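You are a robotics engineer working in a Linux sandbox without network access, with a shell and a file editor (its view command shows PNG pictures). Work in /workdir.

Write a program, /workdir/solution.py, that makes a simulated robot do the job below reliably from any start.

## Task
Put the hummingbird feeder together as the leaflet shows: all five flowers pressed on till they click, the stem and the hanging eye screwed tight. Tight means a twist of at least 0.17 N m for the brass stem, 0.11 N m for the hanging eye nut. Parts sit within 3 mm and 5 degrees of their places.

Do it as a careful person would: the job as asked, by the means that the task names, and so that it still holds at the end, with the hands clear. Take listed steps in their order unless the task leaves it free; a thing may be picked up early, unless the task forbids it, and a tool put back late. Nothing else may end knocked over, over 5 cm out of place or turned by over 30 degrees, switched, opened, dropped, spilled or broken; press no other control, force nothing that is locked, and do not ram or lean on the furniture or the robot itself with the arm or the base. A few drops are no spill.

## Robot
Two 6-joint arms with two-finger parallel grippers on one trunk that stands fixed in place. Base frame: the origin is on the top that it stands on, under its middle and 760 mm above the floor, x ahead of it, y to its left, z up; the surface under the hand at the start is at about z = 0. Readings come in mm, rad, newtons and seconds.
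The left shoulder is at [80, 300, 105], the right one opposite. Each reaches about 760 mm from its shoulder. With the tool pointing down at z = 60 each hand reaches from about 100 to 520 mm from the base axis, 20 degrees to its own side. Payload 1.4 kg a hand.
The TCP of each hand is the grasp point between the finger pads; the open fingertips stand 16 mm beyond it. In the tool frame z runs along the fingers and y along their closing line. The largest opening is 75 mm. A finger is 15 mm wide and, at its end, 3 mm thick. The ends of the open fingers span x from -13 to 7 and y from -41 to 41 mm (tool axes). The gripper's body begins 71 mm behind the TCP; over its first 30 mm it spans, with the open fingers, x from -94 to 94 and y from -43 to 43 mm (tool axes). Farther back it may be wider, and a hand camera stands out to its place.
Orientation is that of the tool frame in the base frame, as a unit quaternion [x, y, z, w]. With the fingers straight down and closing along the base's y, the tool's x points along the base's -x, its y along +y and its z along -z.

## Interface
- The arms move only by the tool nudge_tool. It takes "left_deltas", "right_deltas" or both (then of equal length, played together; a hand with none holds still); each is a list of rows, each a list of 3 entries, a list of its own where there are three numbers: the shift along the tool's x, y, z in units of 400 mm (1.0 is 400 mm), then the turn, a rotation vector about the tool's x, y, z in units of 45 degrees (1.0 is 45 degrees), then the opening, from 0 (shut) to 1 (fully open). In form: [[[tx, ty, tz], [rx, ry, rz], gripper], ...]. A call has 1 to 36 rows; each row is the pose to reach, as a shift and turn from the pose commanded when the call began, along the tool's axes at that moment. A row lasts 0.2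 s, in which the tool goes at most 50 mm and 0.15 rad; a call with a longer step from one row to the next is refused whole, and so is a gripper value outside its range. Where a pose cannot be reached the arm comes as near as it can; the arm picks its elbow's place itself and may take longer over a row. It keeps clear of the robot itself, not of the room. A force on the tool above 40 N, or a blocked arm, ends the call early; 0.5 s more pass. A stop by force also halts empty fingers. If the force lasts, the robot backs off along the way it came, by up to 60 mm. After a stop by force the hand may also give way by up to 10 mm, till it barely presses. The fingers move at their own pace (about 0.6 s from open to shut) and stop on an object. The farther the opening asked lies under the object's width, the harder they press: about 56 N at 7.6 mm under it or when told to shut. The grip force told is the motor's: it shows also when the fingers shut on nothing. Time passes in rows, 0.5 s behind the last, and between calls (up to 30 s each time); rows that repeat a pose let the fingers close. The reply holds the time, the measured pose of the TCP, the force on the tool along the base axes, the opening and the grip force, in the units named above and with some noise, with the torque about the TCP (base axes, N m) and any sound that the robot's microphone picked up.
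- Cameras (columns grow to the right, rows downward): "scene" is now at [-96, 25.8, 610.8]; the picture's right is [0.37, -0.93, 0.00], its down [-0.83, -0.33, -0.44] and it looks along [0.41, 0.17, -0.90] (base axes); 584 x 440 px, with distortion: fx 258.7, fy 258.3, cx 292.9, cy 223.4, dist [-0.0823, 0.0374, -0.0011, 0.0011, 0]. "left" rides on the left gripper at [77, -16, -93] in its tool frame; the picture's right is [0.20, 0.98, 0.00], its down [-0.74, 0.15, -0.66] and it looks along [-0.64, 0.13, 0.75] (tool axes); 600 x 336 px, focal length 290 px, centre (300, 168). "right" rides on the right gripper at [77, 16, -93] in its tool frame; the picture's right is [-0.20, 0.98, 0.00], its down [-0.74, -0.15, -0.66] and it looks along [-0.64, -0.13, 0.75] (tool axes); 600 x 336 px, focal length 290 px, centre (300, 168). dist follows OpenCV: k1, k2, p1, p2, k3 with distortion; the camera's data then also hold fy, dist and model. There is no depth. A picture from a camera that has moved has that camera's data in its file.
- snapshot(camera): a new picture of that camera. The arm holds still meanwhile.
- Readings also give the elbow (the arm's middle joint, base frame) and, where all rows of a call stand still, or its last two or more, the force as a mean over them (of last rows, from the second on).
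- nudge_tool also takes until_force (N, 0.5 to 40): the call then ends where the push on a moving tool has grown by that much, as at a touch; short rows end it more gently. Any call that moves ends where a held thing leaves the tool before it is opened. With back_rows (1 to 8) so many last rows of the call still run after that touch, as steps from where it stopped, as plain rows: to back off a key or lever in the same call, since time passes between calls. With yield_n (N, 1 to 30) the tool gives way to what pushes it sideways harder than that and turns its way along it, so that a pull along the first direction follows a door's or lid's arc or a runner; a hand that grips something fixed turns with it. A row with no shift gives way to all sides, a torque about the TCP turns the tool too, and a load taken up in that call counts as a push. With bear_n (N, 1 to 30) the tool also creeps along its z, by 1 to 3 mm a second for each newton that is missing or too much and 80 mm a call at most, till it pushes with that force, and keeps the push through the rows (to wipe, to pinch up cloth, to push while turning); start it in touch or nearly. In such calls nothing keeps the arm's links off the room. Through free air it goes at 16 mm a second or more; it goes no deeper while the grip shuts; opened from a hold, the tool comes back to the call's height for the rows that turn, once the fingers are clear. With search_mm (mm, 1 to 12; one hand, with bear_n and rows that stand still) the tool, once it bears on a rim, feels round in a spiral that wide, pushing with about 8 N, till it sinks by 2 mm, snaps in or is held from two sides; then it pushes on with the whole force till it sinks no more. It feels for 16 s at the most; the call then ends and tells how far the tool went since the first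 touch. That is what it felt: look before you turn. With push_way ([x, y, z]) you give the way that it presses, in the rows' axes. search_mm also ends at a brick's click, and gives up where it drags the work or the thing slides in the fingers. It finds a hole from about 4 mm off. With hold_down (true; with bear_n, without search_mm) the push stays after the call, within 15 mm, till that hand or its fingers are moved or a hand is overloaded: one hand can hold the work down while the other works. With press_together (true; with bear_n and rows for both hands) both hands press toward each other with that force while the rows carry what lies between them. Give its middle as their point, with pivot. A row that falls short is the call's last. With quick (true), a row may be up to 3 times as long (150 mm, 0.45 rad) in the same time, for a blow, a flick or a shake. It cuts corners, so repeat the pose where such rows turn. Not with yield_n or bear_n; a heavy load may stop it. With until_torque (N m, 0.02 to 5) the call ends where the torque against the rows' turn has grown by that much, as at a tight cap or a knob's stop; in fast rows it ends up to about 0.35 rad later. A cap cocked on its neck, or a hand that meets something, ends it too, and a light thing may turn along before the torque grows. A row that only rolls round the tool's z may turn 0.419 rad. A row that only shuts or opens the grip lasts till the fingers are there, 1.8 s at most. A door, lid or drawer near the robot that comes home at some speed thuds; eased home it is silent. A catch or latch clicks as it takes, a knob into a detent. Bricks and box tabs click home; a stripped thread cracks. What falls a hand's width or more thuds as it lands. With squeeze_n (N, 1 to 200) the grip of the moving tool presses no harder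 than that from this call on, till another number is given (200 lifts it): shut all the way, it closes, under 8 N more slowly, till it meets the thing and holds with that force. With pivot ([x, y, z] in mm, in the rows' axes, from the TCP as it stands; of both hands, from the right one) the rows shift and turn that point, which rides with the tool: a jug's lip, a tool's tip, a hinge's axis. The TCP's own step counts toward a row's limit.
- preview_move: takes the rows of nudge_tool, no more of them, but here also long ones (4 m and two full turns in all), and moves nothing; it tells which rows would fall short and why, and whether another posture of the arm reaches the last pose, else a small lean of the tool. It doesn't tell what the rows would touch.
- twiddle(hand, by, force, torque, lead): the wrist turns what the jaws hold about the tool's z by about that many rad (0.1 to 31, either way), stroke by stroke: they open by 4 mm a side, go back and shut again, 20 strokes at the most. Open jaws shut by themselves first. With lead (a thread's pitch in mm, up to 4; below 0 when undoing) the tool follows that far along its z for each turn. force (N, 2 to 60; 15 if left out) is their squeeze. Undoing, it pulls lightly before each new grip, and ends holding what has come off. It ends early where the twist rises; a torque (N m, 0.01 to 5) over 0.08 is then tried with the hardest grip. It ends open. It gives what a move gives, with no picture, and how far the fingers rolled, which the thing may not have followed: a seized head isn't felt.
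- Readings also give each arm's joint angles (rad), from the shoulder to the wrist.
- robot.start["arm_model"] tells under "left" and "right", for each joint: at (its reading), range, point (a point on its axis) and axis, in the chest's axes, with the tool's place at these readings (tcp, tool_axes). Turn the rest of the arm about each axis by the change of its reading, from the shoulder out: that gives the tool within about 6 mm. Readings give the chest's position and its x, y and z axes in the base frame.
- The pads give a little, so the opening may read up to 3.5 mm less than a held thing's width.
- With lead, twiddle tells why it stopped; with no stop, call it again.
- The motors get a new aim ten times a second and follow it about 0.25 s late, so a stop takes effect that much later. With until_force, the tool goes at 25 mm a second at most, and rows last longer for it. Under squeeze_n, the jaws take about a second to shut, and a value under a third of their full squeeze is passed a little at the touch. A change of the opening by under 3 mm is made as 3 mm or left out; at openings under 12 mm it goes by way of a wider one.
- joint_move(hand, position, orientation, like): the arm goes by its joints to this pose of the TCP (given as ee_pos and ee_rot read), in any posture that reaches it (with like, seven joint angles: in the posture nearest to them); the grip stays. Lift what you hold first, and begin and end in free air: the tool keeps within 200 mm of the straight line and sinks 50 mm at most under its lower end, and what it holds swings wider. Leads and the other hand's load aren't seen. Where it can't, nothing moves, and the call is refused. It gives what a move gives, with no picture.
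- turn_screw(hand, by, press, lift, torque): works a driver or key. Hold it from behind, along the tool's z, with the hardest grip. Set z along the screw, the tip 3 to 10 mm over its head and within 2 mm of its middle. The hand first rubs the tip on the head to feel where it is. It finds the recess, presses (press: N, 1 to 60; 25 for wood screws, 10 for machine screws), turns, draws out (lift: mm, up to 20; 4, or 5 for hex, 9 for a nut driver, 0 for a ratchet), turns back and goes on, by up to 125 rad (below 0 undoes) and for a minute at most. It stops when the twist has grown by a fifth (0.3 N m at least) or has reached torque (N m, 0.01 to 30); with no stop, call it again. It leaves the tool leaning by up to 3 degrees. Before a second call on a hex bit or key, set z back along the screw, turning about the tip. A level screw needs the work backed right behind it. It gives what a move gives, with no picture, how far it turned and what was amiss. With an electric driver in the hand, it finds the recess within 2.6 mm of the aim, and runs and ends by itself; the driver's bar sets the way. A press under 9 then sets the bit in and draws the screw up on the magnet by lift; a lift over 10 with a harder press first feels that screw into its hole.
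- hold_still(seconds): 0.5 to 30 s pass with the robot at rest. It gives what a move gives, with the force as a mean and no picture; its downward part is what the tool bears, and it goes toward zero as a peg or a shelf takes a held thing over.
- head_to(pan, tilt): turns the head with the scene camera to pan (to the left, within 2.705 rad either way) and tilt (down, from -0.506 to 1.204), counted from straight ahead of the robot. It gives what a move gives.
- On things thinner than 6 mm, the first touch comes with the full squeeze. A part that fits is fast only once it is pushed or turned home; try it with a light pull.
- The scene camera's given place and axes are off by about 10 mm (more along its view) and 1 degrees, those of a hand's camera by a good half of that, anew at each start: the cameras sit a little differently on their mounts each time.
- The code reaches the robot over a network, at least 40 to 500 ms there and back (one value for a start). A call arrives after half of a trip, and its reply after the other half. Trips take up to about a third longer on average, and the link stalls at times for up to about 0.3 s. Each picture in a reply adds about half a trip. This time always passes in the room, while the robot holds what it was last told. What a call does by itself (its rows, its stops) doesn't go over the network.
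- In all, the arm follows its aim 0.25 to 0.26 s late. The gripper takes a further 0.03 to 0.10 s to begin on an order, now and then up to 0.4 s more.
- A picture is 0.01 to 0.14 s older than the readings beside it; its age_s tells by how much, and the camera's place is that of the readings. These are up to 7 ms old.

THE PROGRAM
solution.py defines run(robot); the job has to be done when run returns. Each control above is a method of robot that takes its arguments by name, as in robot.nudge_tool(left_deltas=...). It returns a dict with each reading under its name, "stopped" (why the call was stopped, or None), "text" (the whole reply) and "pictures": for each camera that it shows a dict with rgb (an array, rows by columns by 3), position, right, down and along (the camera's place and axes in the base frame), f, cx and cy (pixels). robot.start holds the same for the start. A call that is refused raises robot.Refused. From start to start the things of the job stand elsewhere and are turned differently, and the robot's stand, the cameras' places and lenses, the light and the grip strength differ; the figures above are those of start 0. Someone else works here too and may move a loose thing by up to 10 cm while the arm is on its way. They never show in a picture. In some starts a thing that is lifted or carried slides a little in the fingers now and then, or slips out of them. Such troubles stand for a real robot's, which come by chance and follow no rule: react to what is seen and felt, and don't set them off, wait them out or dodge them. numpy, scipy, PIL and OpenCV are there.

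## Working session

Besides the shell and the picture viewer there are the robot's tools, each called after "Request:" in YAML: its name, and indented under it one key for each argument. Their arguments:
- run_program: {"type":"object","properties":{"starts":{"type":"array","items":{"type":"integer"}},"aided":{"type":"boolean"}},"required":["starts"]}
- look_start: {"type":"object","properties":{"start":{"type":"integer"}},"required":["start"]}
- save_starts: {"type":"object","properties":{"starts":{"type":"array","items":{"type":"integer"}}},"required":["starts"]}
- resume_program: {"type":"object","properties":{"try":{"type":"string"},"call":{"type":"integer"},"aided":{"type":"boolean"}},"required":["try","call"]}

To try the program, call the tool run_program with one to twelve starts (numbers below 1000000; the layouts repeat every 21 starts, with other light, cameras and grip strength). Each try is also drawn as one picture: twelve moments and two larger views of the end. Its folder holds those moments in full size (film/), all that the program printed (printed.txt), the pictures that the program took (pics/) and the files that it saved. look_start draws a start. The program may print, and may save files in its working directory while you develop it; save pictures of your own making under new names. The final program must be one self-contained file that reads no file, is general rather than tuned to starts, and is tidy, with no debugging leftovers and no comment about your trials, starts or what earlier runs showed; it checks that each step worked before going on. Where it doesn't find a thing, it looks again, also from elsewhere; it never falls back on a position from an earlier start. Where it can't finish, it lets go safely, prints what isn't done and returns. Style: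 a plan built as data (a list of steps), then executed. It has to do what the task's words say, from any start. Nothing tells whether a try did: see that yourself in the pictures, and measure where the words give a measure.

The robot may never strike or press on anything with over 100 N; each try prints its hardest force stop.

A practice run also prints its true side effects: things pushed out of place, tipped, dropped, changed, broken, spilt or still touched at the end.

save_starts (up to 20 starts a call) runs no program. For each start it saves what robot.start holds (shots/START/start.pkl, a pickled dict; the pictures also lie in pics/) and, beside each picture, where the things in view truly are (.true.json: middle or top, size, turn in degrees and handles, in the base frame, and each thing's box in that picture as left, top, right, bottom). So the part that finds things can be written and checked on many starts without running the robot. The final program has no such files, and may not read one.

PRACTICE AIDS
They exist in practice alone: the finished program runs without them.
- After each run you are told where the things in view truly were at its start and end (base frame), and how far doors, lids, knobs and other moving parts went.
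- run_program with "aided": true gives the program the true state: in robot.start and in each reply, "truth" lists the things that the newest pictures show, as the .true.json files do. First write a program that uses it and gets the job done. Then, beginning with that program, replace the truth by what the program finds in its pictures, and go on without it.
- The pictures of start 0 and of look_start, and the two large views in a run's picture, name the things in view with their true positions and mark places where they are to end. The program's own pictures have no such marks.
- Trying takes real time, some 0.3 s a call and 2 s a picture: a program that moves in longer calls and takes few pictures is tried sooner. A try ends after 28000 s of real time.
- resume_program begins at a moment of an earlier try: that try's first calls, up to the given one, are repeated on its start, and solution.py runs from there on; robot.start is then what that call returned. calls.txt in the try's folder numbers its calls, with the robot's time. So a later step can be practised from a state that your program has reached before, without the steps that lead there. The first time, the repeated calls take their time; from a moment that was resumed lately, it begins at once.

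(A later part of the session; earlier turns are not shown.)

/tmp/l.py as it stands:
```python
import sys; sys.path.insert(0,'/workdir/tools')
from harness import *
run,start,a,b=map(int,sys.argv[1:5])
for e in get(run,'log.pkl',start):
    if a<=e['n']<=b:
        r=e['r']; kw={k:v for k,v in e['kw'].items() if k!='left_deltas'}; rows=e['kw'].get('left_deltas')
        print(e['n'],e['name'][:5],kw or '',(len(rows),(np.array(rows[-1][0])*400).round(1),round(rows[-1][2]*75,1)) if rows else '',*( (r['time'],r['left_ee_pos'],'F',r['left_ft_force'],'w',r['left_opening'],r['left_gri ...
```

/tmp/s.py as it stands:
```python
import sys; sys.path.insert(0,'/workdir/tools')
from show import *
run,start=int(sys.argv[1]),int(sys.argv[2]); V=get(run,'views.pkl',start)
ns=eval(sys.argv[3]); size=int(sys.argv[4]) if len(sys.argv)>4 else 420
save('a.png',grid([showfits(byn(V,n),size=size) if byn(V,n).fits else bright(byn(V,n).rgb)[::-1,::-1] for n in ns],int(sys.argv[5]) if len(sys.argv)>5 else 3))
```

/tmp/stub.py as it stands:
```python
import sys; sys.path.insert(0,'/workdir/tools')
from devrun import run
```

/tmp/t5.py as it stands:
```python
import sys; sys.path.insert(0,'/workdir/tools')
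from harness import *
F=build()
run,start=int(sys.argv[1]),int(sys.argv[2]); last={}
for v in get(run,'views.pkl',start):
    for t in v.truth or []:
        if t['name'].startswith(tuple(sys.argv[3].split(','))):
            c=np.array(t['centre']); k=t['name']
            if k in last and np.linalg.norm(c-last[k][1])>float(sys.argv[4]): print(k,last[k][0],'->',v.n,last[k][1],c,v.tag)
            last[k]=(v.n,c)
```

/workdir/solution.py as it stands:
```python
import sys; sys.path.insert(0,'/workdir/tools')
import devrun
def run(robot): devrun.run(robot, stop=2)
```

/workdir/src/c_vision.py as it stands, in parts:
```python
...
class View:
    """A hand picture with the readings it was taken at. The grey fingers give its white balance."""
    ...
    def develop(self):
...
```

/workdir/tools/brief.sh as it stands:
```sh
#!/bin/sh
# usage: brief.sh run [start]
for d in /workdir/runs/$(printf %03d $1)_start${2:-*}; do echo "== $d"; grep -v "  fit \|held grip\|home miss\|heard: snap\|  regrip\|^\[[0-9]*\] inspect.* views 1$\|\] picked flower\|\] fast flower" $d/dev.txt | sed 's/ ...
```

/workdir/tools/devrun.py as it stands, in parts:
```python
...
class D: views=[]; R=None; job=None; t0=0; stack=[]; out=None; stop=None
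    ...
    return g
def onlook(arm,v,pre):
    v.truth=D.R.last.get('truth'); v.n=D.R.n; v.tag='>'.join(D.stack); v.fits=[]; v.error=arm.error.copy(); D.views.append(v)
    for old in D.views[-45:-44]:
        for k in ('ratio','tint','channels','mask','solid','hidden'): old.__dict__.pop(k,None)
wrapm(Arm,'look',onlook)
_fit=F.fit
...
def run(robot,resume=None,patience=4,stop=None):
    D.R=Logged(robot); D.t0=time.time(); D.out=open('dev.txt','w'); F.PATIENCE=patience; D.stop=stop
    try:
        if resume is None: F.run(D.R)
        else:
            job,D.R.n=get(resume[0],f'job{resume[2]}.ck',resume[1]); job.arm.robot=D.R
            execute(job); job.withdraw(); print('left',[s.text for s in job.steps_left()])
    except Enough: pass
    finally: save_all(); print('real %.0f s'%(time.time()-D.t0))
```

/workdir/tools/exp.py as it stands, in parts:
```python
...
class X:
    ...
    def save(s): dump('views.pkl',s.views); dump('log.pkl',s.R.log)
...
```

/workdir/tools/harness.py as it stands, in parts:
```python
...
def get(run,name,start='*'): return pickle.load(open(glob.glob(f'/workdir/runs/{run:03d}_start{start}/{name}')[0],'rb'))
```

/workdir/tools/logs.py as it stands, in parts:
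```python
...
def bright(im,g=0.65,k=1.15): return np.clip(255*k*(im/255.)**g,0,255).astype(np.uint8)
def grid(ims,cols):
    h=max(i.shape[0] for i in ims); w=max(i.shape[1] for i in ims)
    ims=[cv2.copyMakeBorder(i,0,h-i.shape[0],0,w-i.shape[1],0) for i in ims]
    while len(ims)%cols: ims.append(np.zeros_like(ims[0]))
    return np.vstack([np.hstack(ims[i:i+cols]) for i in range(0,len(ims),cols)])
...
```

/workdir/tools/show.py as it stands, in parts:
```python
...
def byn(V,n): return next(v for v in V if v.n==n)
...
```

```bash
cd /workdir; W=150 tools/brief.sh 44; python3 /tmp/l.py 44 63 34 43 150
```

```text
== /workdir/runs/044_start24
[33] calibrated 40 [ 0.96  0.47 -0.38  0.7  -1.97  0.98  1.17  1.14 -9.55 -0.65 -0.2  -0.11 -0.11 -1.15]
[33] survey cup[391, 230, 4]l0; flower[267, 204, 4]l0; flower[327, 204, 4]l0; flower[327, 265, 4]l0; basin[333, -72, 0]l0; flower[268, 142, 4]l0; stem
[41] picked basin az 6 tilt 25 w 23.2 grip [-1.2 -0.   5.9]
[44] put_down basin [190. -25.   0.] lean 0 tilt 24
[48] DONE stand the basin within reach t 156.1 real 180 basin[185, -19, 35]t0y152 basin[185, -19, 35]t0y152
[55] picked cover az -32 tilt 12 w 27.6 grip [-3.  -0.   8.1]
[65] seated cover  from rest [-2.03  0.2   1.95] F [-0.3, 0.0, 1.8]
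[70] DONE lay the cover on the basin t 206.7 real 259 cover[185, -19, 43]t0y-158 basin[185, -19, 35]t0y152
== /workdir/runs/044_start26
[33] calibrated 34 [ 0.87  0.21  1.4  -1.18  2.51 -0.52  0.94  4.96  0.11 -0.24 -0.11  0.32 -0.1  -0.92]
[33] survey flower[261, 197, 4]l0; flower[261, 136, 4]l0; flower[322, 258, 4]l0; flower[261, 257, 4]l0; basin[307, -100, 0]l0; flower[322, 196, 4]l0; 
[41] picked basin az -2 tilt 25 w 23.0 grip [0.3 0.  5.9]
[44] put_down basin [190. -25.   0.] lean 0 tilt 24
[48] DONE stand the basin within reach t 138.5 real 164 basin[197, -15, 35]t0y156 basin[197, -15, 35]t0y156
[55] picked cover az -23 tilt 12 w 27.4 grip [-0. -0.  7.]
[67] seated cover  from rest [-1.48  1.   22.21] F [2.4, -5.3, 9.1]
[69] seated cover  from rest [-1.4   1.03 22.  ] F [0.6, -1.5, 10.3]
[71] seated cover  from rest [-1.7   1.74  1.37] F [-0.1, -0.9, 1.4]
[76] DONE lay the cover on the basin t 195.7 real 255 cover[196, -14, 43]t0y-159 basin[196, -13, 35]t0y156
== /workdir/runs/044_start63
[33] calibrated 29 [ 0.56 -0.14  5.95 -1.09  1.15 -5.16  0.76  1.63 -2.52  0.31 -0.61 -0.24 -0.04 -0.79]
[33] survey flower[204, 200, 4]l0; flower[205, 261, 4]l0; flower[156, 139, 4]l0; cup[276, 236, 4]l0; stem[277, 140, 4]l0; flower[144, 200, 4]l0; flowe
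[40]    text stopped in row 5 (left hand): the held thing left the tool; the commanded pose is now the measured one
[40] TROUBLE stopped in row 5 (left hand): the held thing left the tool; the commanded pose is now the measured one in do>stand_basin>fetch>pick | sto
[71] survey basin[187, -122, 0]l0; flower[205, 200, 4]l0; cup[277, 235, 4]l0; stem[277, 139, 4]l0; flower[205, 260, 4]l0; flower[156, 139, 4]l0; flowe
[79] picked basin az 1 tilt 25 w 23.4 grip [-1.2  0.   7.1]
[82] put_down basin [190. -25.   0.] lean 0 tilt 24
[86] DONE stand the basin within reach t 222.9 real 286 basin[211, -14, 35]t0y29 basin[211, -14, 35]t0y29
[93] picked cover az 16 tilt 12 w 27.4 grip [-0.6 -0.   7.7]
[104] seated cover  from rest [-0.75  1.49 22.6 ] F [0.0, -4.2, 9.5]
[106] seated cover  from rest [-2.14  0.61 22.46] F [1.7, -1.5, 9.5]
[108] seated cover  from rest [-2.04  2.94  1.37] F [1.3, -1.3, 3.4]
[113] DONE lay the cover on the basin t 282.8 real 387 cover[211, -12, 43]t0y127 basin[210, -12, 35]t0y29
34 nudge  (14, array([-90. ,  27.8,  76. ]), 75.0) 119.6 [203.8, -150.8, 96.1] F [-0.3, 2.6, -0.4] w 75.0 0.1 
35 snaps {'camera': 'left'}  taken
36 nudge  (9, array([ -1.5,  -3.6, -13.3]), 37.4) 122.4 [200.8, -151.8, 99.8] F [2.4, -5.5, 1.7] w 37.0 0.1 
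37 nudge  (7, array([29.8, -1.4, 47.4]), 37.4) 124.4 [199.6, -151.7, 58.4] F [1.1, 0.0, 1.9] w 37.0 0.2 
38 nudge  (3, array([ 4.1, -0.2,  6.8]), 37.4) 125.6 [199.3, -151.8, 49.7] F [-0.6, 0.3, 1.9] w 37.0 0.1 
39 nudge {'squeeze_n': 30} (2, array([0, 0, 0]), 0.0) 127.4 [198.7, -152.0, 47.4] F [-0.3, 5.6, 0.7] w 23.2 27.7 
40 nudge  (5, array([-24.6,   3.2, -36.7]), 0.0) 129.7 [200.2, -150.7, 74.6] F [-0.5, 0.3, -0.4] w 6.4 28.6 stopped in row 5 (left hand): the held thing left the tool; the commanded pose is now the measured one
41 nudge  (2, array([0, 0, 0]), 20.4) 130.9 [200.1, -150.7, 74.7] F [-0.2, 1.4, -0.2] w 20.4 0.1 
42 nudge  (8, array([-30. ,   3.6, -50.6]), 20.4) 133.1 [202.4, -150.5, 130.6] F [-1.7, 2.2, -2.1] w 20.4 0.1 
43 nudge  (23, array([ 389.5,  177.7, -250.1]), 75.0) 138.7 [237.5, 344.5, 160.8] F [1.7, -1.8, 2.6] w 75.0 0.1 
```

View /workdir/runs/044_start63/film.png

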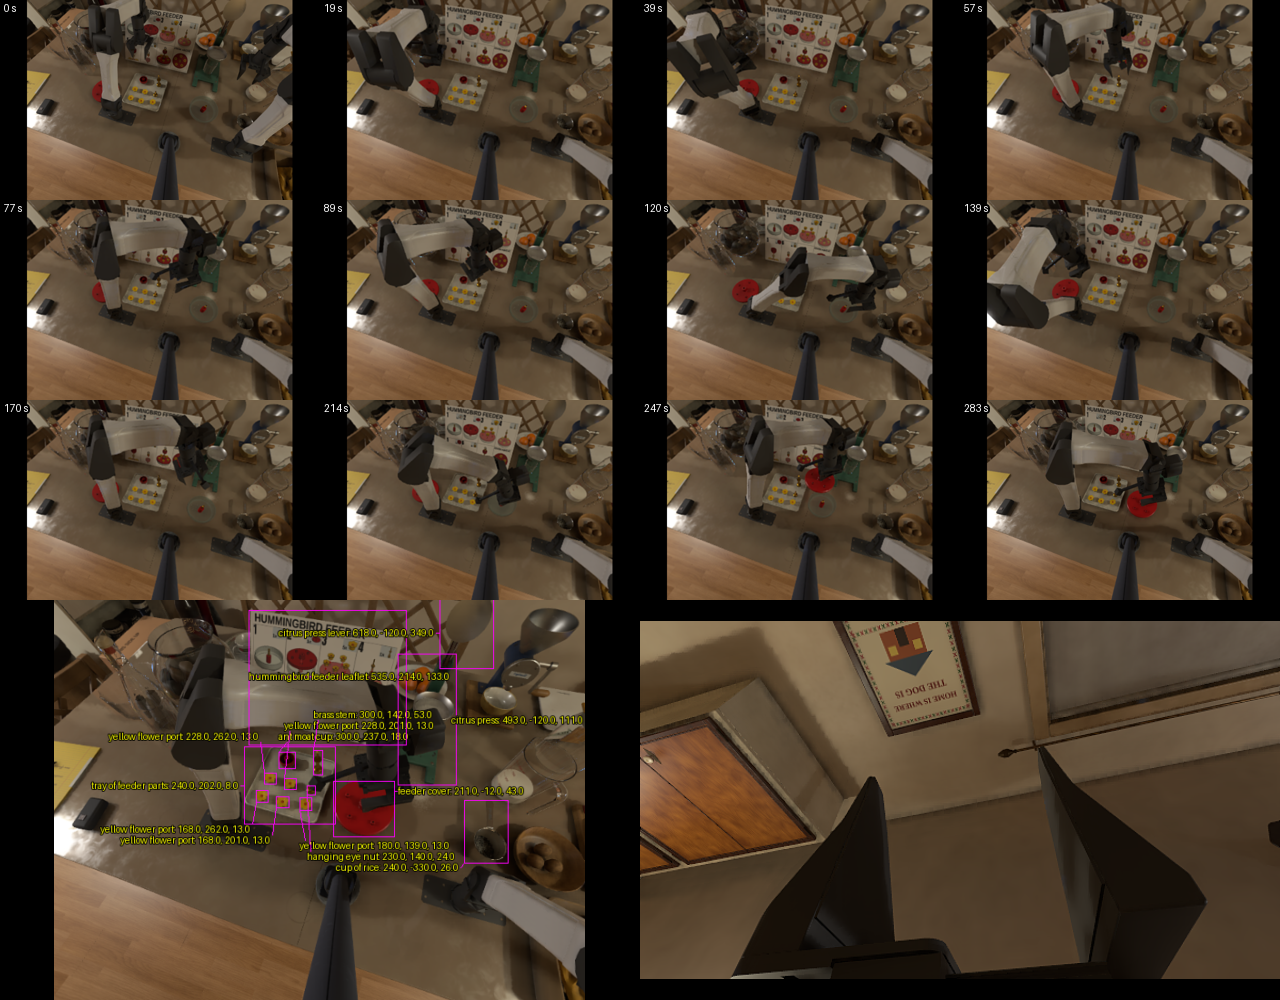

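```bash
cd /workdir; for d in runs/044_* runs/043_*; do echo $d $(stat -c '%y' $d/solution.py $d/pics/000_left.png $d/dev.txt $d/film.png| cut -c12-19); done
```

```text
runs/044_start24 22:30:33 00:00:00 22:34:53 00:00:00
runs/044_start26 22:30:32 00:00:00 22:34:48 00:00:00
runs/044_start63 22:30:31 00:00:00 22:36:58 00:00:00
runs/043_start44 21:30:55 00:00:00 22:06:50 00:00:00
runs/043_start63 21:30:55 00:00:00 21:33:22 00:00:00
runs/043_start82 21:30:53 00:00:00 22:06:35 00:00:00
```

```bash
cd /workdir; for d in runs/028_* runs/042_* runs/012_*; do echo $d $(stat -c '%y' $d/solution.py $d/views.pkl| cut -c12-19); done; free -g; nproc; df -h /workdir | tail -1; du -sh runs; cat /sys/fs/cgroup/memory.max 2>/dev/null
```

```text
runs/028_start0 04:31:27 04:34:03
runs/028_start14 04:31:29 04:33:51
runs/028_start16 04:31:29 04:33:55
runs/028_start17 04:32:00 04:34:15
runs/028_start19 04:31:59 04:34:14
runs/028_start9 04:31:29 04:33:51
runs/042_start23 18:35:21 19:06:13
runs/042_start53 18:35:26 19:33:17
runs/042_start61 18:35:26 20:16:37
runs/012_start10 00:52:23 00:53:19
runs/012_start11 00:52:21 00:53:07
runs/012_start12 00:52:20 00:53:10
runs/012_start7 00:52:23 00:53:15
               total        used        free      shared  buff/cache   available
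Mem:               3           0           3           0           0           3
Swap:              0           0           0
2
/dev/vda        252G  5.7G   76G   7% /
3.2G	runs
```

```bash
cd /workdir; python3 - <<'E'
s=open('tools/devrun.py').read()
s=s.replace("""    for old in D.views[-45:-44]:
        for k in ('ratio','tint','channels','mask','solid','hidden'): old.__dict__.pop(k,None)
""","""    for old in D.views[:-3] if 'survey' not in D.stack else D.views[:-34]:
        for k in HEAVY: old.__dict__.pop(k,None)
""")
s=s.replace("def onlook(","""HEAVY=('ratio','tint','channels','mask','solid','hidden')
def lazy(v,k):
    if k not in HEAVY: raise AttributeError(k)
    v.develop(); return v.__dict__[k]
View.__getattr__=lazy
def onlook(""")
s=s.replace("print('real %.0f s'%(time.time()-D.t0))","import resource; print('real %.0f s cpu %.0f rss %d MB'%(time.time()-D.t0,time.process_time(),resource.getrusage(0).ru_maxrss/1024))")
open('tools/devrun.py','w').write(s)
E
cp /tmp/stub.py solution.py; python3 -c "
import sys; sys.path.insert(0,'tools'); import devrun"; rm -rf runs/01[2-9]_* runs/02[0-6]_*
```

```text
(no output)
```

Request:
run_program:
  starts: [84,29,35,38,30,22]
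  aided: true

```text
start 84: the program ran to its end; ended at 936 s after 397 calls; force stops 0; side effects: none; picture: runs/045_start84/film.png
truly, at the start (base frame, mm): feeder basin middle [217.0, -129.0, 35.0], turned 30.0 degrees; feeder cover middle [175.0, 430.0, 15.0], turned -91.0 degrees; ant moat cup middle [300.0, 237.0, 18.0], turned -90.0 degrees; yellow flower port middle [168.0, 262.0, 13.0], turned 0.0 degrees; yellow flower port middle [168.0, 201.0, 13.0], turned 0.0 degrees; yellow flower port middle [180.0, 139.0, 13.0], turned -40.0 degrees; yellow flower port middle [228.0, 262.0, 13.0], turned 0.0 degrees; yellow flower port middle [228.0, 201.0, 13.0], turned 0.0 degrees; brass stem middle [300.0, 142.0, 53.0], turned 0.0 degrees; hanging eye nut middle [230.0, 140.0, 24.0], turned 0.0 degrees; cream jug middle [400.0, -420.0, 73.0], turned -160.0 degrees; hummingbird feeder leaflet middle [535.0, 214.0, 133.0], turned -89.0 degrees; tray of feeder parts middle [240.0, 202.0, 8.0], turned -90.0 degrees; cup of rice middle [240.0, -330.0, 26.0], turned 0.0 degrees; juice glass middle [492.0, -120.0, 54.0], turned -90.0 degrees; citrus press middle [493.0, -120.0, 111.0], turned -90.0 degrees
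truly, at the end (base frame, mm): feeder cover middle [215.0, -14.0, 43.0], turned 121.0 degrees; ant moat cup middle [216.0, -14.0, 132.0], turned -154.0 degrees; yellow flower port middle [177.0, 19.0, 49.0], turned -102.0 degrees; yellow flower port middle [172.0, -41.0, 49.0], turned -80.0 degrees; yellow flower port middle [266.0, -18.0, 49.0], turned -63.0 degrees; yellow flower port middle [235.0, 33.0, 49.0], turned -5.0 degrees; yellow flower port middle [227.0, -64.0, 49.0], turned -9.0 degrees; brass stem middle [216.0, -14.0, 107.0], turned 8.0 degrees; hanging eye nut middle [216.0, -14.0, 166.0], turned -50.0 degrees; tray of feeder parts middle [240.0, 202.0, 8.0], turned -90.0 degrees; hummingbird feeder leaflet middle [535.0, 214.0, 133.0], turned -89.0 degrees; glass water bottle middle [285.0, 615.0, 153.0], turned 20.0 degrees; glass globe vase middle [455.0, 575.0, 122.0], turned 0.0 degrees; wire bail middle [285.0, 615.0, 299.0], turned to 0.0 degrees (shut 0.0, open 115.0); bottle stopper middle [285.0, 615.0, 305.0], turned 20.0 degrees; citrus press lever middle [618.0, -120.0, 349.0], turned to 100.0 degrees (shut -6.0, open 100.0)
truly, parts that move: wire bail turns from 0 (shut) to 115 (open) degrees: 0 at the start, 0 to 0 on the way, 0 at the end; citrus press lever turns from -6 (shut) to 100 (open) degrees: 100 at the start, 100 to 100 on the way, 100 at the end; measure button slides from 0 (shut) to 3 (open) mm: -0 at the start, -0 to -0 on the way, -0 at the end
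The feeder is put together.
real 2047 s cpu 61 rss 213 MB

start 29: the program ran to its end; ended at 1043 s after 470 calls; force stops 0; side effects: none; picture: runs/045_start29/film.png
truly, at the start (base frame, mm): feeder basin middle [278.0, -118.0, 35.0], turned 110.0 degrees; feeder cover middle [319.0, 447.0, 15.0], turned -106.0 degrees; ant moat cup middle [405.0, 212.0, 18.0], turned -81.0 degrees; yellow flower port middle [273.0, 285.0, 13.0], turned 101.0 degrees; yellow flower port middle [268.0, 201.0, 13.0], turned 0.0 degrees; yellow flower port middle [268.0, 140.0, 13.0], turned 0.0 degrees; yellow flower port middle [327.0, 280.0, 13.0], turned -107.0 degrees; yellow flower port middle [328.0, 201.0, 13.0], turned 0.0 degrees; brass stem middle [400.0, 142.0, 53.0], turned 0.0 degrees; hanging eye nut middle [318.0, 129.0, 16.0], turned -80.0 degrees; cup of rice middle [340.0, -330.0, 26.0], turned 0.0 degrees; tray of feeder parts middle [340.0, 202.0, 8.0], turned -90.0 degrees; cream jug middle [500.0, -420.0, 73.0], turned -160.0 degrees; hummingbird feeder leaflet middle [571.0, 214.0, 133.0], turned -88.0 degrees; walnut middle [298.0, -459.0, 23.0], turned -150.0 degrees; walnut middle [334.0, -480.0, 23.0], turned 90.0 degrees
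truly, at the end (base frame, mm): feeder basin middle [183.0, -21.0, 35.0], turned 102.0 degrees; feeder cover middle [183.0, -21.0, 43.0], turned 126.0 degrees; ant moat cup middle [183.0, -22.0, 132.0], turned -150.0 degrees; yellow flower port middle [142.0, 9.0, 49.0], turned 43.0 degrees; yellow flower port middle [142.0, -51.0, 49.0], turned -79.0 degrees; yellow flower port middle [199.0, -69.0, 49.0], turned -12.0 degrees; yellow flower port middle [199.0, 28.0, 49.0], turned 173.0 degrees; yellow flower port middle [234.0, -21.0, 49.0], turned -64.0 degrees; brass stem middle [183.0, -21.0, 107.0], turned -8.0 degrees; hanging eye nut middle [183.0, -21.0, 166.0], turned 101.0 degrees; tray of feeder parts middle [337.0, 196.0, 8.0], turned -90.0 degrees; hummingbird feeder leaflet middle [571.0, 214.0, 133.0], turned -88.0 degrees; glass water bottle middle [385.0, 615.0, 153.0], turned 20.0 degrees; wire bail middle [385.0, 615.0, 299.0], turned to 0.0 degrees (shut 0.0, open 115.0); bottle stopper middle [385.0, 615.0, 305.0], turned 20.0 degrees; glass globe vase middle [555.0, 575.0, 122.0], turned 0.0 degrees
truly, parts that move: wire bail turns from 0 (shut) to 115 (open) degrees: 0 at the start, 0 to 0 on the way, 0 at the end
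50 do>set_on>fetch>pick
Trouble: the cover is not where it was
The feeder is put together.
real 2260 s cpu 65 rss 259 MB

start 35: the program ran to its end; ended at 1112 s after 483 calls; force stops 0; side effects: none; picture: runs/045_start35/film.png
truly, at the start (base frame, mm): feeder basin middle [265.0, -91.0, 35.0], turned -144.0 degrees; feeder cover middle [300.0, 431.0, 15.0], turned 96.0 degrees; ant moat cup middle [400.0, 237.0, 18.0], turned -90.0 degrees; yellow flower port middle [268.0, 262.0, 13.0], turned 0.0 degrees; yellow flower port middle [268.0, 201.0, 13.0], turned 0.0 degrees; yellow flower port middle [339.0, 253.0, 13.0], turned -149.0 degrees; yellow flower port middle [328.0, 201.0, 13.0], turned 0.0 degrees; brass stem middle [400.0, 142.0, 53.0], turned 0.0 degrees; hanging eye nut middle [350.0, 123.0, 16.0], turned 122.0 degrees; cup of rice middle [340.0, -330.0, 26.0], turned 0.0 degrees; tray of feeder parts middle [340.0, 202.0, 8.0], turned -90.0 degrees; cream jug middle [500.0, -420.0, 73.0], turned -160.0 degrees; hummingbird feeder leaflet middle [573.0, 222.0, 133.0], turned -91.0 degrees; walnut middle [334.0, -480.0, 23.0], turned 90.0 degrees; nut bowl middle [310.0, -480.0, 21.0], turned 0.0 degrees; walnut middle [298.0, -501.0, 23.0], turned -30.0 degrees
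truly, at the end (base frame, mm): feeder basin middle [191.0, -12.0, 35.0], turned -155.0 degrees; feeder cover middle [192.0, -12.0, 43.0], turned -18.0 degrees; ant moat cup middle [192.0, -13.0, 132.0], turned -156.0 degrees; yellow flower port middle [151.0, 19.0, 49.0], turned -78.0 degrees; yellow flower port middle [243.0, -12.0, 49.0], turned -65.0 degrees; yellow flower port middle [207.0, -60.0, 49.0], turned -11.0 degrees; yellow flower port middle [150.0, -41.0, 49.0], turned 160.0 degrees; yellow flower port middle [208.0, 37.0, 49.0], turned -66.0 degrees; brass stem middle [191.0, -12.0, 107.0], turned -8.0 degrees; hanging eye nut middle [191.0, -13.0, 166.0], turned -98.0 degrees; tray of feeder parts middle [341.0, 194.0, 8.0], turned -90.0 degrees; hummingbird feeder leaflet middle [577.0, 221.0, 133.0], turned -91.0 degrees; glass water bottle middle [385.0, 615.0, 153.0], turned 20.0 degrees; wire bail middle [385.0, 615.0, 299.0], turned to 0.0 degrees (shut 0.0, open 115.0); bottle stopper middle [385.0, 615.0, 305.0], turned 20.0 degrees; glass globe vase middle [555.0, 575.0, 122.0], turned 0.0 degrees
truly, parts that move: wire bail turns from 0 (shut) to 115 (open) degrees: 0 at the start, 0 to 0 on the way, 0 at the end; measure button slides from 0 (shut) to 3 (open) mm: -0 at the start, -0 to -0 on the way, -0 at the end
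315 do>set_on>fetch>stand_up>pick
Trouble: the fingers do not get down beside the nut
The feeder is put together.
real 2483 s cpu 69 rss 300 MB

start 38: the program ran to its end; ended at 971 s after 422 calls; force stops 0; side effects: none; picture: runs/045_start38/film.png
truly, at the start (base frame, mm): feeder basin middle [331.0, -95.0, 35.0], turned 174.0 degrees; feeder cover middle [282.0, 443.0, 15.0], turned -12.0 degrees; ant moat cup middle [407.0, 270.0, 18.0], turned -159.0 degrees; yellow flower port middle [268.0, 262.0, 13.0], turned 0.0 degrees; yellow flower port middle [268.0, 201.0, 13.0], turned 0.0 degrees; yellow flower port middle [328.0, 262.0, 13.0], turned 0.0 degrees; yellow flower port middle [343.0, 193.0, 13.0], turned -115.0 degrees; brass stem middle [400.0, 142.0, 53.0], turned 0.0 degrees; hanging eye nut middle [322.0, 128.0, 16.0], turned 109.0 degrees; cup of rice middle [340.0, -330.0, 26.0], turned 0.0 degrees; tray of feeder parts middle [340.0, 202.0, 8.0], turned -90.0 degrees; cream jug middle [500.0, -420.0, 73.0], turned -160.0 degrees; walnut middle [298.0, -459.0, 23.0], turned -150.0 degrees; walnut middle [334.0, -480.0, 23.0], turned 90.0 degrees; hummingbird feeder leaflet middle [606.0, 206.0, 133.0], turned -91.0 degrees; nut bowl middle [310.0, -480.0, 21.0], turned 0.0 degrees
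truly, at the end (base frame, mm): feeder basin middle [200.0, -13.0, 35.0], turned 148.0 degrees; feeder cover middle [201.0, -12.0, 43.0], turned -102.0 degrees; ant moat cup middle [201.0, -12.0, 132.0], turned 130.0 degrees; yellow flower port middle [154.0, -33.0, 49.0], turned -92.0 degrees; yellow flower port middle [251.0, -23.0, 49.0], turned -80.0 degrees; yellow flower port middle [227.0, 32.0, 49.0], turned -21.0 degrees; yellow flower port middle [167.0, 26.0, 49.0], turned -92.0 degrees; yellow flower port middle [206.0, -63.0, 49.0], turned 155.0 degrees; brass stem middle [200.0, -13.0, 107.0], turned -21.0 degrees; hanging eye nut middle [200.0, -13.0, 166.0], turned -57.0 degrees; tray of feeder parts middle [340.0, 202.0, 8.0], turned -90.0 degrees; glass water bottle middle [385.0, 615.0, 153.0], turned 20.0 degrees; hummingbird feeder leaflet middle [606.0, 206.0, 133.0], turned -91.0 degrees; wire bail middle [385.0, 615.0, 299.0], turned to 0.0 degrees (shut 0.0, open 115.0); bottle stopper middle [385.0, 615.0, 305.0], turned 20.0 degrees; glass globe vase middle [555.0, 575.0, 122.0], turned 0.0 degrees
truly, parts that move: wire bail turns from 0 (shut) to 115 (open) degrees: 0 at the start, 0 to 0 on the way, 0 at the end
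The feeder is put together.
real 2045 s cpu 53 rss 228 MB

start 30: the program ran to its end; ended at 883 s after 404 calls; force stops 0; side effects: none; picture: runs/045_start30/film.png
truly, at the start (base frame, mm): feeder basin middle [263.0, -142.0, 35.0], turned 5.0 degrees; feeder cover middle [284.0, 421.0, 15.0], turned -89.0 degrees; ant moat cup middle [350.0, 237.0, 18.0], turned -90.0 degrees; yellow flower port middle [218.0, 262.0, 13.0], turned 0.0 degrees; yellow flower port middle [218.0, 201.0, 13.0], turned 0.0 degrees; yellow flower port middle [218.0, 140.0, 13.0], turned 0.0 degrees; yellow flower port middle [278.0, 262.0, 13.0], turned 0.0 degrees; yellow flower port middle [278.0, 201.0, 13.0], turned 0.0 degrees; brass stem middle [337.0, 170.0, 15.0], turned -20.0 degrees; hanging eye nut middle [280.0, 140.0, 24.0], turned 0.0 degrees; cream jug middle [450.0, -420.0, 73.0], turned -160.0 degrees; cup of rice middle [290.0, -330.0, 26.0], turned 0.0 degrees; hummingbird feeder leaflet middle [552.0, 211.0, 133.0], turned -82.0 degrees; tray of feeder parts middle [290.0, 202.0, 8.0], turned -90.0 degrees; juice glass middle [542.0, -120.0, 54.0], turned -90.0 degrees; nut bowl middle [260.0, -480.0, 21.0], turned 0.0 degrees
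truly, at the end (base frame, mm): feeder cover middle [181.0, -20.0, 43.0], turned 130.0 degrees; ant moat cup middle [354.0, 222.0, 18.0], turned -89.0 degrees; yellow flower port middle [232.0, -16.0, 49.0], turned -1.0 degrees; yellow flower port middle [138.0, 8.0, 49.0], turned -74.0 degrees; yellow flower port middle [142.0, -52.0, 49.0], turned -15.0 degrees; yellow flower port middle [200.0, -67.0, 49.0], turned -67.0 degrees; yellow flower port middle [194.0, 30.0, 49.0], turned -3.0 degrees; brass stem middle [304.0, 277.0, 22.0], turned -14.0 degrees; hanging eye nut middle [285.0, 124.0, 24.0], turned 0.0 degrees; tray of feeder parts middle [294.0, 186.0, 8.0], turned -90.0 degrees; hummingbird feeder leaflet middle [552.0, 211.0, 133.0], turned -82.0 degrees; glass water bottle middle [335.0, 615.0, 153.0], turned 20.0 degrees; wire bail middle [335.0, 615.0, 299.0], turned to 0.0 degrees (shut 0.0, open 115.0); bottle stopper middle [335.0, 615.0, 305.0], turned 20.0 degrees; glass globe vase middle [505.0, 575.0, 122.0], turned 0.0 degrees
truly, parts that move: wire bail turns from 0 (shut) to 115 (open) degrees: 0 at the start, 0 to 0 on the way, 0 at the end; measure button slides from 0 (shut) to 3 (open) mm: -0 at the start, -0 to -0 on the way, -0 at the end
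50 do>set_on>fetch>pick
Trouble: the cover is not where it was
265 do>set_on>fetch>stand_up>pick
Trouble: the fingers do not get down beside the stem
310 do>set_on>fetch>stand_up>pick
Trouble: the fingers do not get down beside the stem
355 do>set_on>fetch>stand_up>pick
Trouble: the fingers do not get down beside the stem
400 do>set_on>fetch>stand_up>pick
Trouble: the fingers do not get down beside the stem
Not done: screw the brass stem tight; slide the ant moat cup onto the stem; screw the hanging eye tight
real 1420 s cpu 100 rss 301 MB

start 22: the program ran to its end; ended at 1103 s after 459 calls; force stops 0; side effects: none; picture: runs/045_start22/film.png
truly, at the start (base frame, mm): feeder basin middle [271.0, -123.0, 35.0], turned 151.0 degrees; feeder cover middle [327.0, 428.0, 15.0], turned -93.0 degrees; ant moat cup middle [396.0, 249.0, 18.0], turned 64.0 degrees; yellow flower port middle [268.0, 262.0, 13.0], turned 0.0 degrees; yellow flower port middle [268.0, 201.0, 13.0], turned 0.0 degrees; yellow flower port middle [268.0, 140.0, 13.0], turned 0.0 degrees; yellow flower port middle [328.0, 262.0, 13.0], turned 0.0 degrees; yellow flower port middle [328.0, 201.0, 13.0], turned 0.0 degrees; brass stem middle [404.0, 167.0, 15.0], turned 125.0 degrees; hanging eye nut middle [330.0, 140.0, 24.0], turned 0.0 degrees; cup of rice middle [340.0, -330.0, 26.0], turned 0.0 degrees; tray of feeder parts middle [340.0, 202.0, 8.0], turned -90.0 degrees; cream jug middle [500.0, -420.0, 73.0], turned -160.0 degrees; walnut middle [298.0, -459.0, 23.0], turned -150.0 degrees; hummingbird feeder leaflet middle [597.0, 194.0, 133.0], turned -97.0 degrees; walnut middle [334.0, -480.0, 23.0], turned 90.0 degrees
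truly, at the end (base frame, mm): feeder basin middle [195.0, -12.0, 35.0], turned 131.0 degrees; feeder cover middle [196.0, -12.0, 43.0], turned -173.0 degrees; ant moat cup middle [195.0, -13.0, 132.0], turned -4.0 degrees; yellow flower port middle [202.0, -63.0, 49.0], turned -80.0 degrees; yellow flower port middle [161.0, 25.0, 49.0], turned -86.0 degrees; yellow flower port middle [220.0, 33.0, 49.0], turned -15.0 degrees; yellow flower port middle [150.0, -34.0, 49.0], turned -87.0 degrees; yellow flower port middle [246.0, -21.0, 49.0], turned -73.0 degrees; brass stem middle [195.0, -12.0, 107.0], turned 45.0 degrees; hanging eye nut middle [196.0, -12.0, 166.0], turned -60.0 degrees; tray of feeder parts middle [340.0, 202.0, 8.0], turned -90.0 degrees; hummingbird feeder leaflet middle [597.0, 194.0, 133.0], turned -97.0 degrees; glass water bottle middle [385.0, 615.0, 153.0], turned 20.0 degrees; wire bail middle [385.0, 615.0, 299.0], turned to 0.0 degrees (shut 0.0, open 115.0); bottle stopper middle [385.0, 615.0, 305.0], turned 20.0 degrees; glass globe vase middle [555.0, 575.0, 122.0], turned 0.0 degrees
truly, parts that move: wire bail turns from 0 (shut) to 115 (open) degrees: 0 at the start, 0 to 0 on the way, 0 at the end
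35 do>stand_basin>fetch>pick
Trouble: the basin is not where it was
The feeder is put together.
real 2459 s cpu 67 rss 257 MB
```

```bash
cd /workdir; W=200 tools/brief.sh 45 30 | sed -n '/flower 5/,$p'; python3 /tmp/l.py 45 30 244 266 100 | cut -c1-150; python3 /tmp/t5.py 45 30 stem 2; python3 /tmp/t5.py 45 30 parts 2
```

```text
[246] DONE press flower 5 on till it clicks t 529.0 real 906 
[246] upending None
[253] picked stem az 4 tilt 0 w 20.4 grip [-1.1  0.   9.8]
[254] upending (0, array([-0.12, -0.5 , -0.86]))
[257] put_down stem [287.94 250.09  17.07] lean 92 tilt 1
[259] upending (0, array([-0.12, -0.5 , -0.86]))
[265] TROUBLE the fingers do not get down beside the stem in do>set_on>fetch>stand_up>pick | 
[272] find_feeder 2 [187.92 -18.71   0.54]
[303] survey cup[353, 240, 4]l0; nut[285, 141, 4]l0; stem[289, 247, 17]l92 real 1079
[303] upending (0, array([-0.16, -0.49, -0.86]))
[310] TROUBLE the fingers do not get down beside the stem in do>set_on>fetch>stand_up>pick | 
[317] find_feeder 2 [187.8  -18.56   0.45]
[348] survey cup[353, 236, 4]l0; nut[286, 136, 4]l0; stem[289, 243, 17]l92 real 1230
[348] upending (0, array([-0.16, -0.49, -0.86]))
[355] TROUBLE the fingers do not get down beside the stem in do>set_on>fetch>stand_up>pick | 
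[362] find_feeder 2 [187.97 -18.1   -0.03]
[393] survey cup[354, 233, 4]l0; nut[288, 133, 4]l0; stem[289, 240, 17]l92 real 1376
[393] upending (0, array([-0.16, -0.49, -0.86]))
[400] TROUBLE the fingers do not get down beside the stem in do>set_on>fetch>stand_up>pick | 
244 nudge  (4, array([ -7.2,   1.6, -27. ]), 45.1) 526.1 [137.5, 13.1, 80.9] F [0.3, -2.5, -0.6] w 45.1 0.1 
245 nudge  (7, array([-24.6,  32.4, -27.4]), 75.0) 529.0 [174.4, 5.7, 118.5] F [-3.0, 2.9, -1.1] w 75.0 0.0 
246 snaps {'camera': 'left'}  taken
247 nudge  (14, array([106.9, 207.3,  11.1]), 75.0) 533.6 [321.5, 181.1, 80.7] F [-0.6, 0.1, 1.6] w 75.0 0.1 
248 snaps {'camera': 'left'}  taken
249 nudge  (7, array([-21.8, -10.9,  26.7]), 35.0) 536.3 [343.6, 165.1, 54.9] F [-2.4, 2.0, -0.1] w 35.0 0.0 
250 nudge  (4, array([ 2.3,  0.9, 24.6]), 35.0) 537.8 [342.4, 164.8, 33.1] F [0.1, 0.6, 2.5] w 35.0 0.1 
251 nudge  (3, array([-0. ,  0.2,  7.9]), 35.0) 539.0 [341.7, 164.8, 25.5] F [-0.2, -0.6, 2.5] w 35.0 0.2 
252 nudge {'squeeze_n': 200} (2, array([0, 0, 0]), 0.0) 540.3 [341.7, 164.9, 25.2] F [1.4, -1.6, 3.1] w 20.4 53.9 
253 nudge  (5, array([ -2.8,  -0.3, -40.8]), 0.0) 541.9 [342.8, 165.6, 52.0] F [0.1, -0.3, -1.8] w 20.4 54.1 
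254 snaps {'camera': 'left'}  taken
255 nudge  (26, array([ 84.4, 118.8,   5. ]), 0.0) 548.6 [295.7, 301.6, 53.6] F [0.0, -1.2, 1.5] w 20.4 53.6 
256 nudge  (5, array([-0.1,  0.4, 23.8]), 0.0) 550.2 [295.9, 302.1, 32.3] F [0.8, -0.6, 3.0] w 20.4 54.3 
257 nudge  (4, array([-0. ,  0.1,  5.9]), 0.0) 551.7 [296.0, 302.2, 32.1] F [-0.3, -0.1, 7.9] w 20.4 53.9 
258 nudge  (2, array([0, 0, 0]), 34.4) 552.9 [296.5, 301.6, 27.6] F [-1.1, -0.5, 2.6] w 34.4 0.0 
259 nudge  (4, array([ -0.3,  -3.6, -31.7]), 34.4) 554.4 [297.1, 301.4, 50.2] F [-0.8, 1.5, -2.6] w 34.4 0.0 
260 nudge  (11, array([ 24.6,   5.2, -25.2]), 75.0) 557.7 [289.2, 278.6, 79.4] F [-2.2, 1.6, -1.5] w 74.5 0.1 
261 snaps {'camera': 'left'}  taken
262 nudge  (11, array([-27.4,  -9. ,  29.3]), 35.0) 561.1 [304.2, 307.3, 54.7] F [-2.3, -2.0, 0.8] w 35.3 0.0 
263 nudge  (4, array([-12. ,   2.6,  22.2]), 35.0) 562.6 [302.1, 307.4, 32.5] F [0.0, 0.3, 2.1] w 35.3 0.1 
264 nudge  (3, array([-4.3,  0. ,  6.7]), 35.0) 563.8 [302.3, 307.9, 30.7] F [0.2, 0.1, 6.4] w 35.6 0.2 
265 nudge  (3, array([-3.3,  0. ,  5.2]), 35.0) 565.1 [302.8, 306.1, 30.2] F [-0.3, 1.5, 9.5] w 35.6 0.3 
266 nudge  (2, array([0, 0, 0]), 49.6) 566.3 [303.3, 305.4, 29.0] F [1.9, 0.9, 5.3] w 49.3 0.0 
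```

```bash
cd /workdir; W=160 tools/brief.sh 45 35 | sed -n '/ant moat/,/picked nut.*\n.*seated/p' | head -30; python3 /tmp/t5.py 45 35 leaflet 1; python3 /tmp/t5.py 45 35 parts 1;  python3 /tmp/t5.py 45 29 parts 1; cat /tmp/t5.py
```

```text
[309] DONE slide the ant moat cup onto the stem t 701.2 real 1567 cup[191, -12, 132]t0y-146 basin[190, -12, 35]t0y-152
[309] upending (20, array([-0.44, -0.27, -0.86]))
[315] TROUBLE the fingers do not get down beside the nut in do>set_on>fetch>stand_up>pick | the left forearm leant on something, up to 5 N
[321] find_feeder 2 [186.73 -17.82   0.99]
[329] inspect c+f?f-f?f?f-c+f+f?f+f?f+c+f-f+f+f+f?c+f+f+f+f?f+ views 4
[358] survey nut[331, 103, 16]l89 real 1707
[358] upending (20, array([-0.43, -0.28, -0.86]))
[367] picked nut az 67 tilt 31 w 22.6 grip [-0.3  0.  11.6]
[371] put_down nut [330.01 184.77   4.  ] lean 0 tilt 39
[381] picked nut az 75 tilt 12 w 22.9 grip [ 0.4 -0.   8.8]
[388] seated nut  from rest [-0.56  0.56  0.86] F [1.4, -4.9, 7.5]
[457]    text stopped in row 7 (left hand): the torque grew by the amount asked; the commanded pose is now the measured one
[463]   twist 0.09 M 0.07 az -5.7
[464]   twist 0.22 M 0.17 az -7.9
[465]   twist 0.24 M 0.23 az -10.9
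[466]   twist 0.25 M 0.27 az -14.0
[467]   twist 0.27 M 0.23 az -16.7
[468]   twist 0.29 M 0.28 az -19.8
[469]   twist 0.31 M 0.27 az -22.6
[470]   twist 0.22 M 0.24 az -26.4
[471]   twist 0.35 M 0.36 az -28.5
[472] tighten True
[472] fast nut push 14.0 F [0.4, 2.4, 10.6]
[479] inspect n+f?f+f?f?f?n+f+f+f+f+f+ views 2
[479] DONE screw the hanging eye tight t 1102.6 real 2471 nut[191, -13, 166]t0y-98 basin[191, -12, 35]t0y-155
import sys; sys.path.insert(0,'/workdir/tools')
from harness import *
F=build()
run,start=int(sys.argv[1]),int(sys.argv[2]); last={}
for v in get(run,'views.pkl',start):
    for t in v.truth or []:
        if t['name'].startswith(tuple(sys.argv[3].split(','))):
            c=np.array(t['centre']); k=t['name']
            if k in last and np.linalg.norm(c-last[k][1])>float(sys.argv[4]): print(k,last[k][0],'->',v.n,last[k][1],c,v.tag)
            last[k]=(v.n,c)
```

```bash
cd /workdir; python3 /tmp/t5.py 45 30 brass,tray 2; echo; python3 /tmp/t5.py 45 35 humming,tray,hanging 1;echo;  python3 /tmp/t5.py 45 29 humming,tray,hanging 1; python3 /tmp/l.py 45 35 309 316 100 | cut -c1-190;  python3 /tmp/l.py 45 35 358 368 100 | cut -c1-190; python3 /tmp/s.py 45 30 "254,261" 500 2; python3 - <<'E'
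import sys; sys.path.insert(0,'/workdir/tools')
from show import *
V=get(45,'views.pkl',30); W=get(45,'views.pkl',35)
save('a.png',grid([bright(v.rgb)[::-1,::-1] for v in (byn(V,248),byn(V,261),byn(W,311),byn(W,360))],2))
E
```

```text
brass stem 124 -> 131 [337. 170.  15.] [336. 167.  15.] do>set_on>align
brass stem 248 -> 254 [336. 167.  15.] [337. 167.  41.] do>set_on>fetch>stand_up
brass stem 254 -> 261 [337. 167.  41.] [298. 293.  22.] do>set_on>fetch>stand_up>pick>look_at
brass stem 261 -> 270 [298. 293.  22.] [296. 290.  22.] take_stock>find_feeder>look_at
tray of feeder parts 261 -> 270 [290. 202.   8.] [289. 199.   8.] take_stock>find_feeder>look_at
brass stem 306 -> 315 [296. 290.  22.] [296. 286.  22.] take_stock>find_feeder>look_at
tray of feeder parts 306 -> 315 [289. 199.   8.] [289. 195.   8.] take_stock>find_feeder>look_at
brass stem 351 -> 360 [296. 286.  22.] [295. 283.  22.] take_stock>find_feeder>look_at
tray of feeder parts 351 -> 360 [289. 195.   8.] [290. 191.   8.] take_stock>find_feeder>look_at

hanging eye nut 73 -> 80 [350. 123.  16.] [349. 126.  15.] do>set_on>align
hanging eye nut 311 -> 319 [348. 126.  15.] [350. 119.  15.] take_stock>find_feeder>look_at
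tray of feeder parts 311 -> 319 [340. 202.   8.] [341. 194.   8.] take_stock>find_feeder>look_at
hummingbird feeder leaflet 311 -> 327 [573. 222. 133.] [575. 222. 133.] take_stock>inspect>look_at_feeder>look_at
hanging eye nut 361 -> 368 [350. 119.  15.] [349. 117.  34.] do>set_on>fetch>stand_up
hummingbird feeder leaflet 361 -> 368 [575. 222. 133.] [577. 221. 133.] do>set_on>fetch>stand_up
hanging eye nut 368 -> 376 [349. 117.  34.] [329. 193.  24.] do>set_on>fetch>pick>look_at
hanging eye nut 376 -> 384 [329. 193.  24.] [189. -12. 182.] do>set_on>align
hanging eye nut 384 -> 388 [189. -12. 182.] [190. -13. 172.] do>set_on>lower>astray
hanging eye nut 388 -> 477 [190. -13. 172.] [191. -13. 166.] do>inspect>look_at_feeder>look_at

hanging eye nut 124 -> 131 [318. 129.  16.] [318. 126.  15.] do>set_on>align
hanging eye nut 198 -> 205 [318. 126.  15.] [319. 125.  15.] do>set_on>align
hanging eye nut 220 -> 227 [319. 125.  15.] [319. 123.  15.] do>set_on>align
tray of feeder parts 220 -> 227 [340. 201.   8.] [340. 198.   8.] do>set_on>align
hanging eye nut 342 -> 348 [319. 123.  15.] [318. 123.  45.] do>set_on>fetch>stand_up
hanging eye nut 348 -> 356 [318. 123.  45.] [291. 202.  24.] do>set_on>fetch>pick>look_at
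tray of feeder parts 348 -> 356 [340. 198.   8.] [337. 197.   8.] do>set_on>fetch>pick>look_at
hanging eye nut 356 -> 364 [291. 202.  24.] [183. -20. 181.] do>set_on>align
hanging eye nut 364 -> 370 [183. -20. 181.] [182. -20. 172.] do>set_on>lower>astray
hanging eye nut 370 -> 464 [182. -20. 172.] [183. -21. 166.] do>inspect>look_at_feeder>look_at
309 snaps {'camera': 'left'}  taken
310 nudge  (25, array([ 21.3, 234.4, 122.8]), 75.0) 707.9 [347.1, 121.2, 69.0] F [-5.1, 2.6, -1.0] w 75.1 0.1 
311 snaps {'camera': 'left'}  taken
312 nudge  (11, array([ 6.7,  1.3, 15.1]), 36.8) 711.4 [343.3, 121.2, 50.0] F [-4.9, 0.1, -0.9] w 39.2 0.0 
313 nudge  (4, array([-9.8,  2.6, 20.8]), 36.8) 712.8 [342.4, 121.6, 31.6] F [-1.8, -0.1, 0.4] w 36.3 0.1 
314 nudge  (3, array([-3.9,  0.3,  7. ]), 36.8) 714.1 [343.5, 121.0, 26.4] F [0.2, -1.6, 3.0] w 36.3 0.0 the left forearm leant on something, up to 6 N
315 nudge  (3, array([-2.8,  0.2,  5. ]), 36.8) 715.3 [343.8, 120.7, 25.7] F [2.1, -1.0, 3.9] w 36.3 0.0 the left forearm leant on something, up to 5 N
316 nudge  (2, array([0, 0, 0]), 50.3) 716.5 [341.9, 121.0, 22.9] F [-2.8, 1.3, 2.1] w 50.0 0.0 the left forearm leant on something, up to 4 N
358 snaps {'camera': 'left'}  taken
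359 nudge  (36, array([166. , -65.2, -57.7]), 75.0) 816.7 [324.7, 123.2, 227.1] F [3.8, -2.0, 5.3] w 75.1 0.1 
360 nudge  (9, array([ 55. ,  50.9, 145.8]), 75.0) 819.1 [346.7, 117.2, 68.9] F [-3.6, 1.7, 0.2] w 75.1 0.1 
361 snaps {'camera': 'left'}  taken
362 nudge  (11, array([ 7.6, -1.5, 15.1]), 36.8) 822.8 [344.2, 113.8, 50.2] F [-9.5, 2.5, -1.0] w 37.4 0.0 
363 nudge  (4, array([-9.8,  2.6, 20.8]), 36.8) 824.2 [343.4, 114.4, 31.3] F [1.8, -0.7, 1.8] w 37.4 0.0 
364 nudge  (3, array([-3.9,  0.3,  7. ]), 36.8) 825.4 [344.3, 113.9, 26.2] F [1.6, -1.0, 2.7] w 37.4 0.1 the left forearm leant on something, up to 5 N
365 nudge  (3, array([-2.6,  0.2,  4.7]), 36.8) 826.6 [345.1, 113.8, 25.1] F [2.9, -1.5, 3.9] w 37.4 0.1 the left forearm leant on something, up to 5 N
366 nudge {'squeeze_n': 30} (2, array([0, 0, 0]), 0.0) 828.5 [344.8, 113.6, 23.7] F [-0.5, -0.5, 4.0] w 22.6 26.3 the left forearm leant on something, up to 8 N
367 nudge  (5, array([ 18. ,  -3.7, -36.4]), 0.0) 830.1 [343.7, 114.2, 43.5] F [-1.8, -0.7, -4.4] w 22.6 26.2 
368 snaps {'camera': 'left'}  takenTraceback (most recent call last):
  File "<stdin>", line 4, in <module>
  File "/workdir/tools/show.py", line 22, in byn
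    def byn(V,n): return next(v for v in V if v.n==n)
                         ~~~~^^^^^^^^^^^^^^^^^^^^^^^^
StopIteration
```

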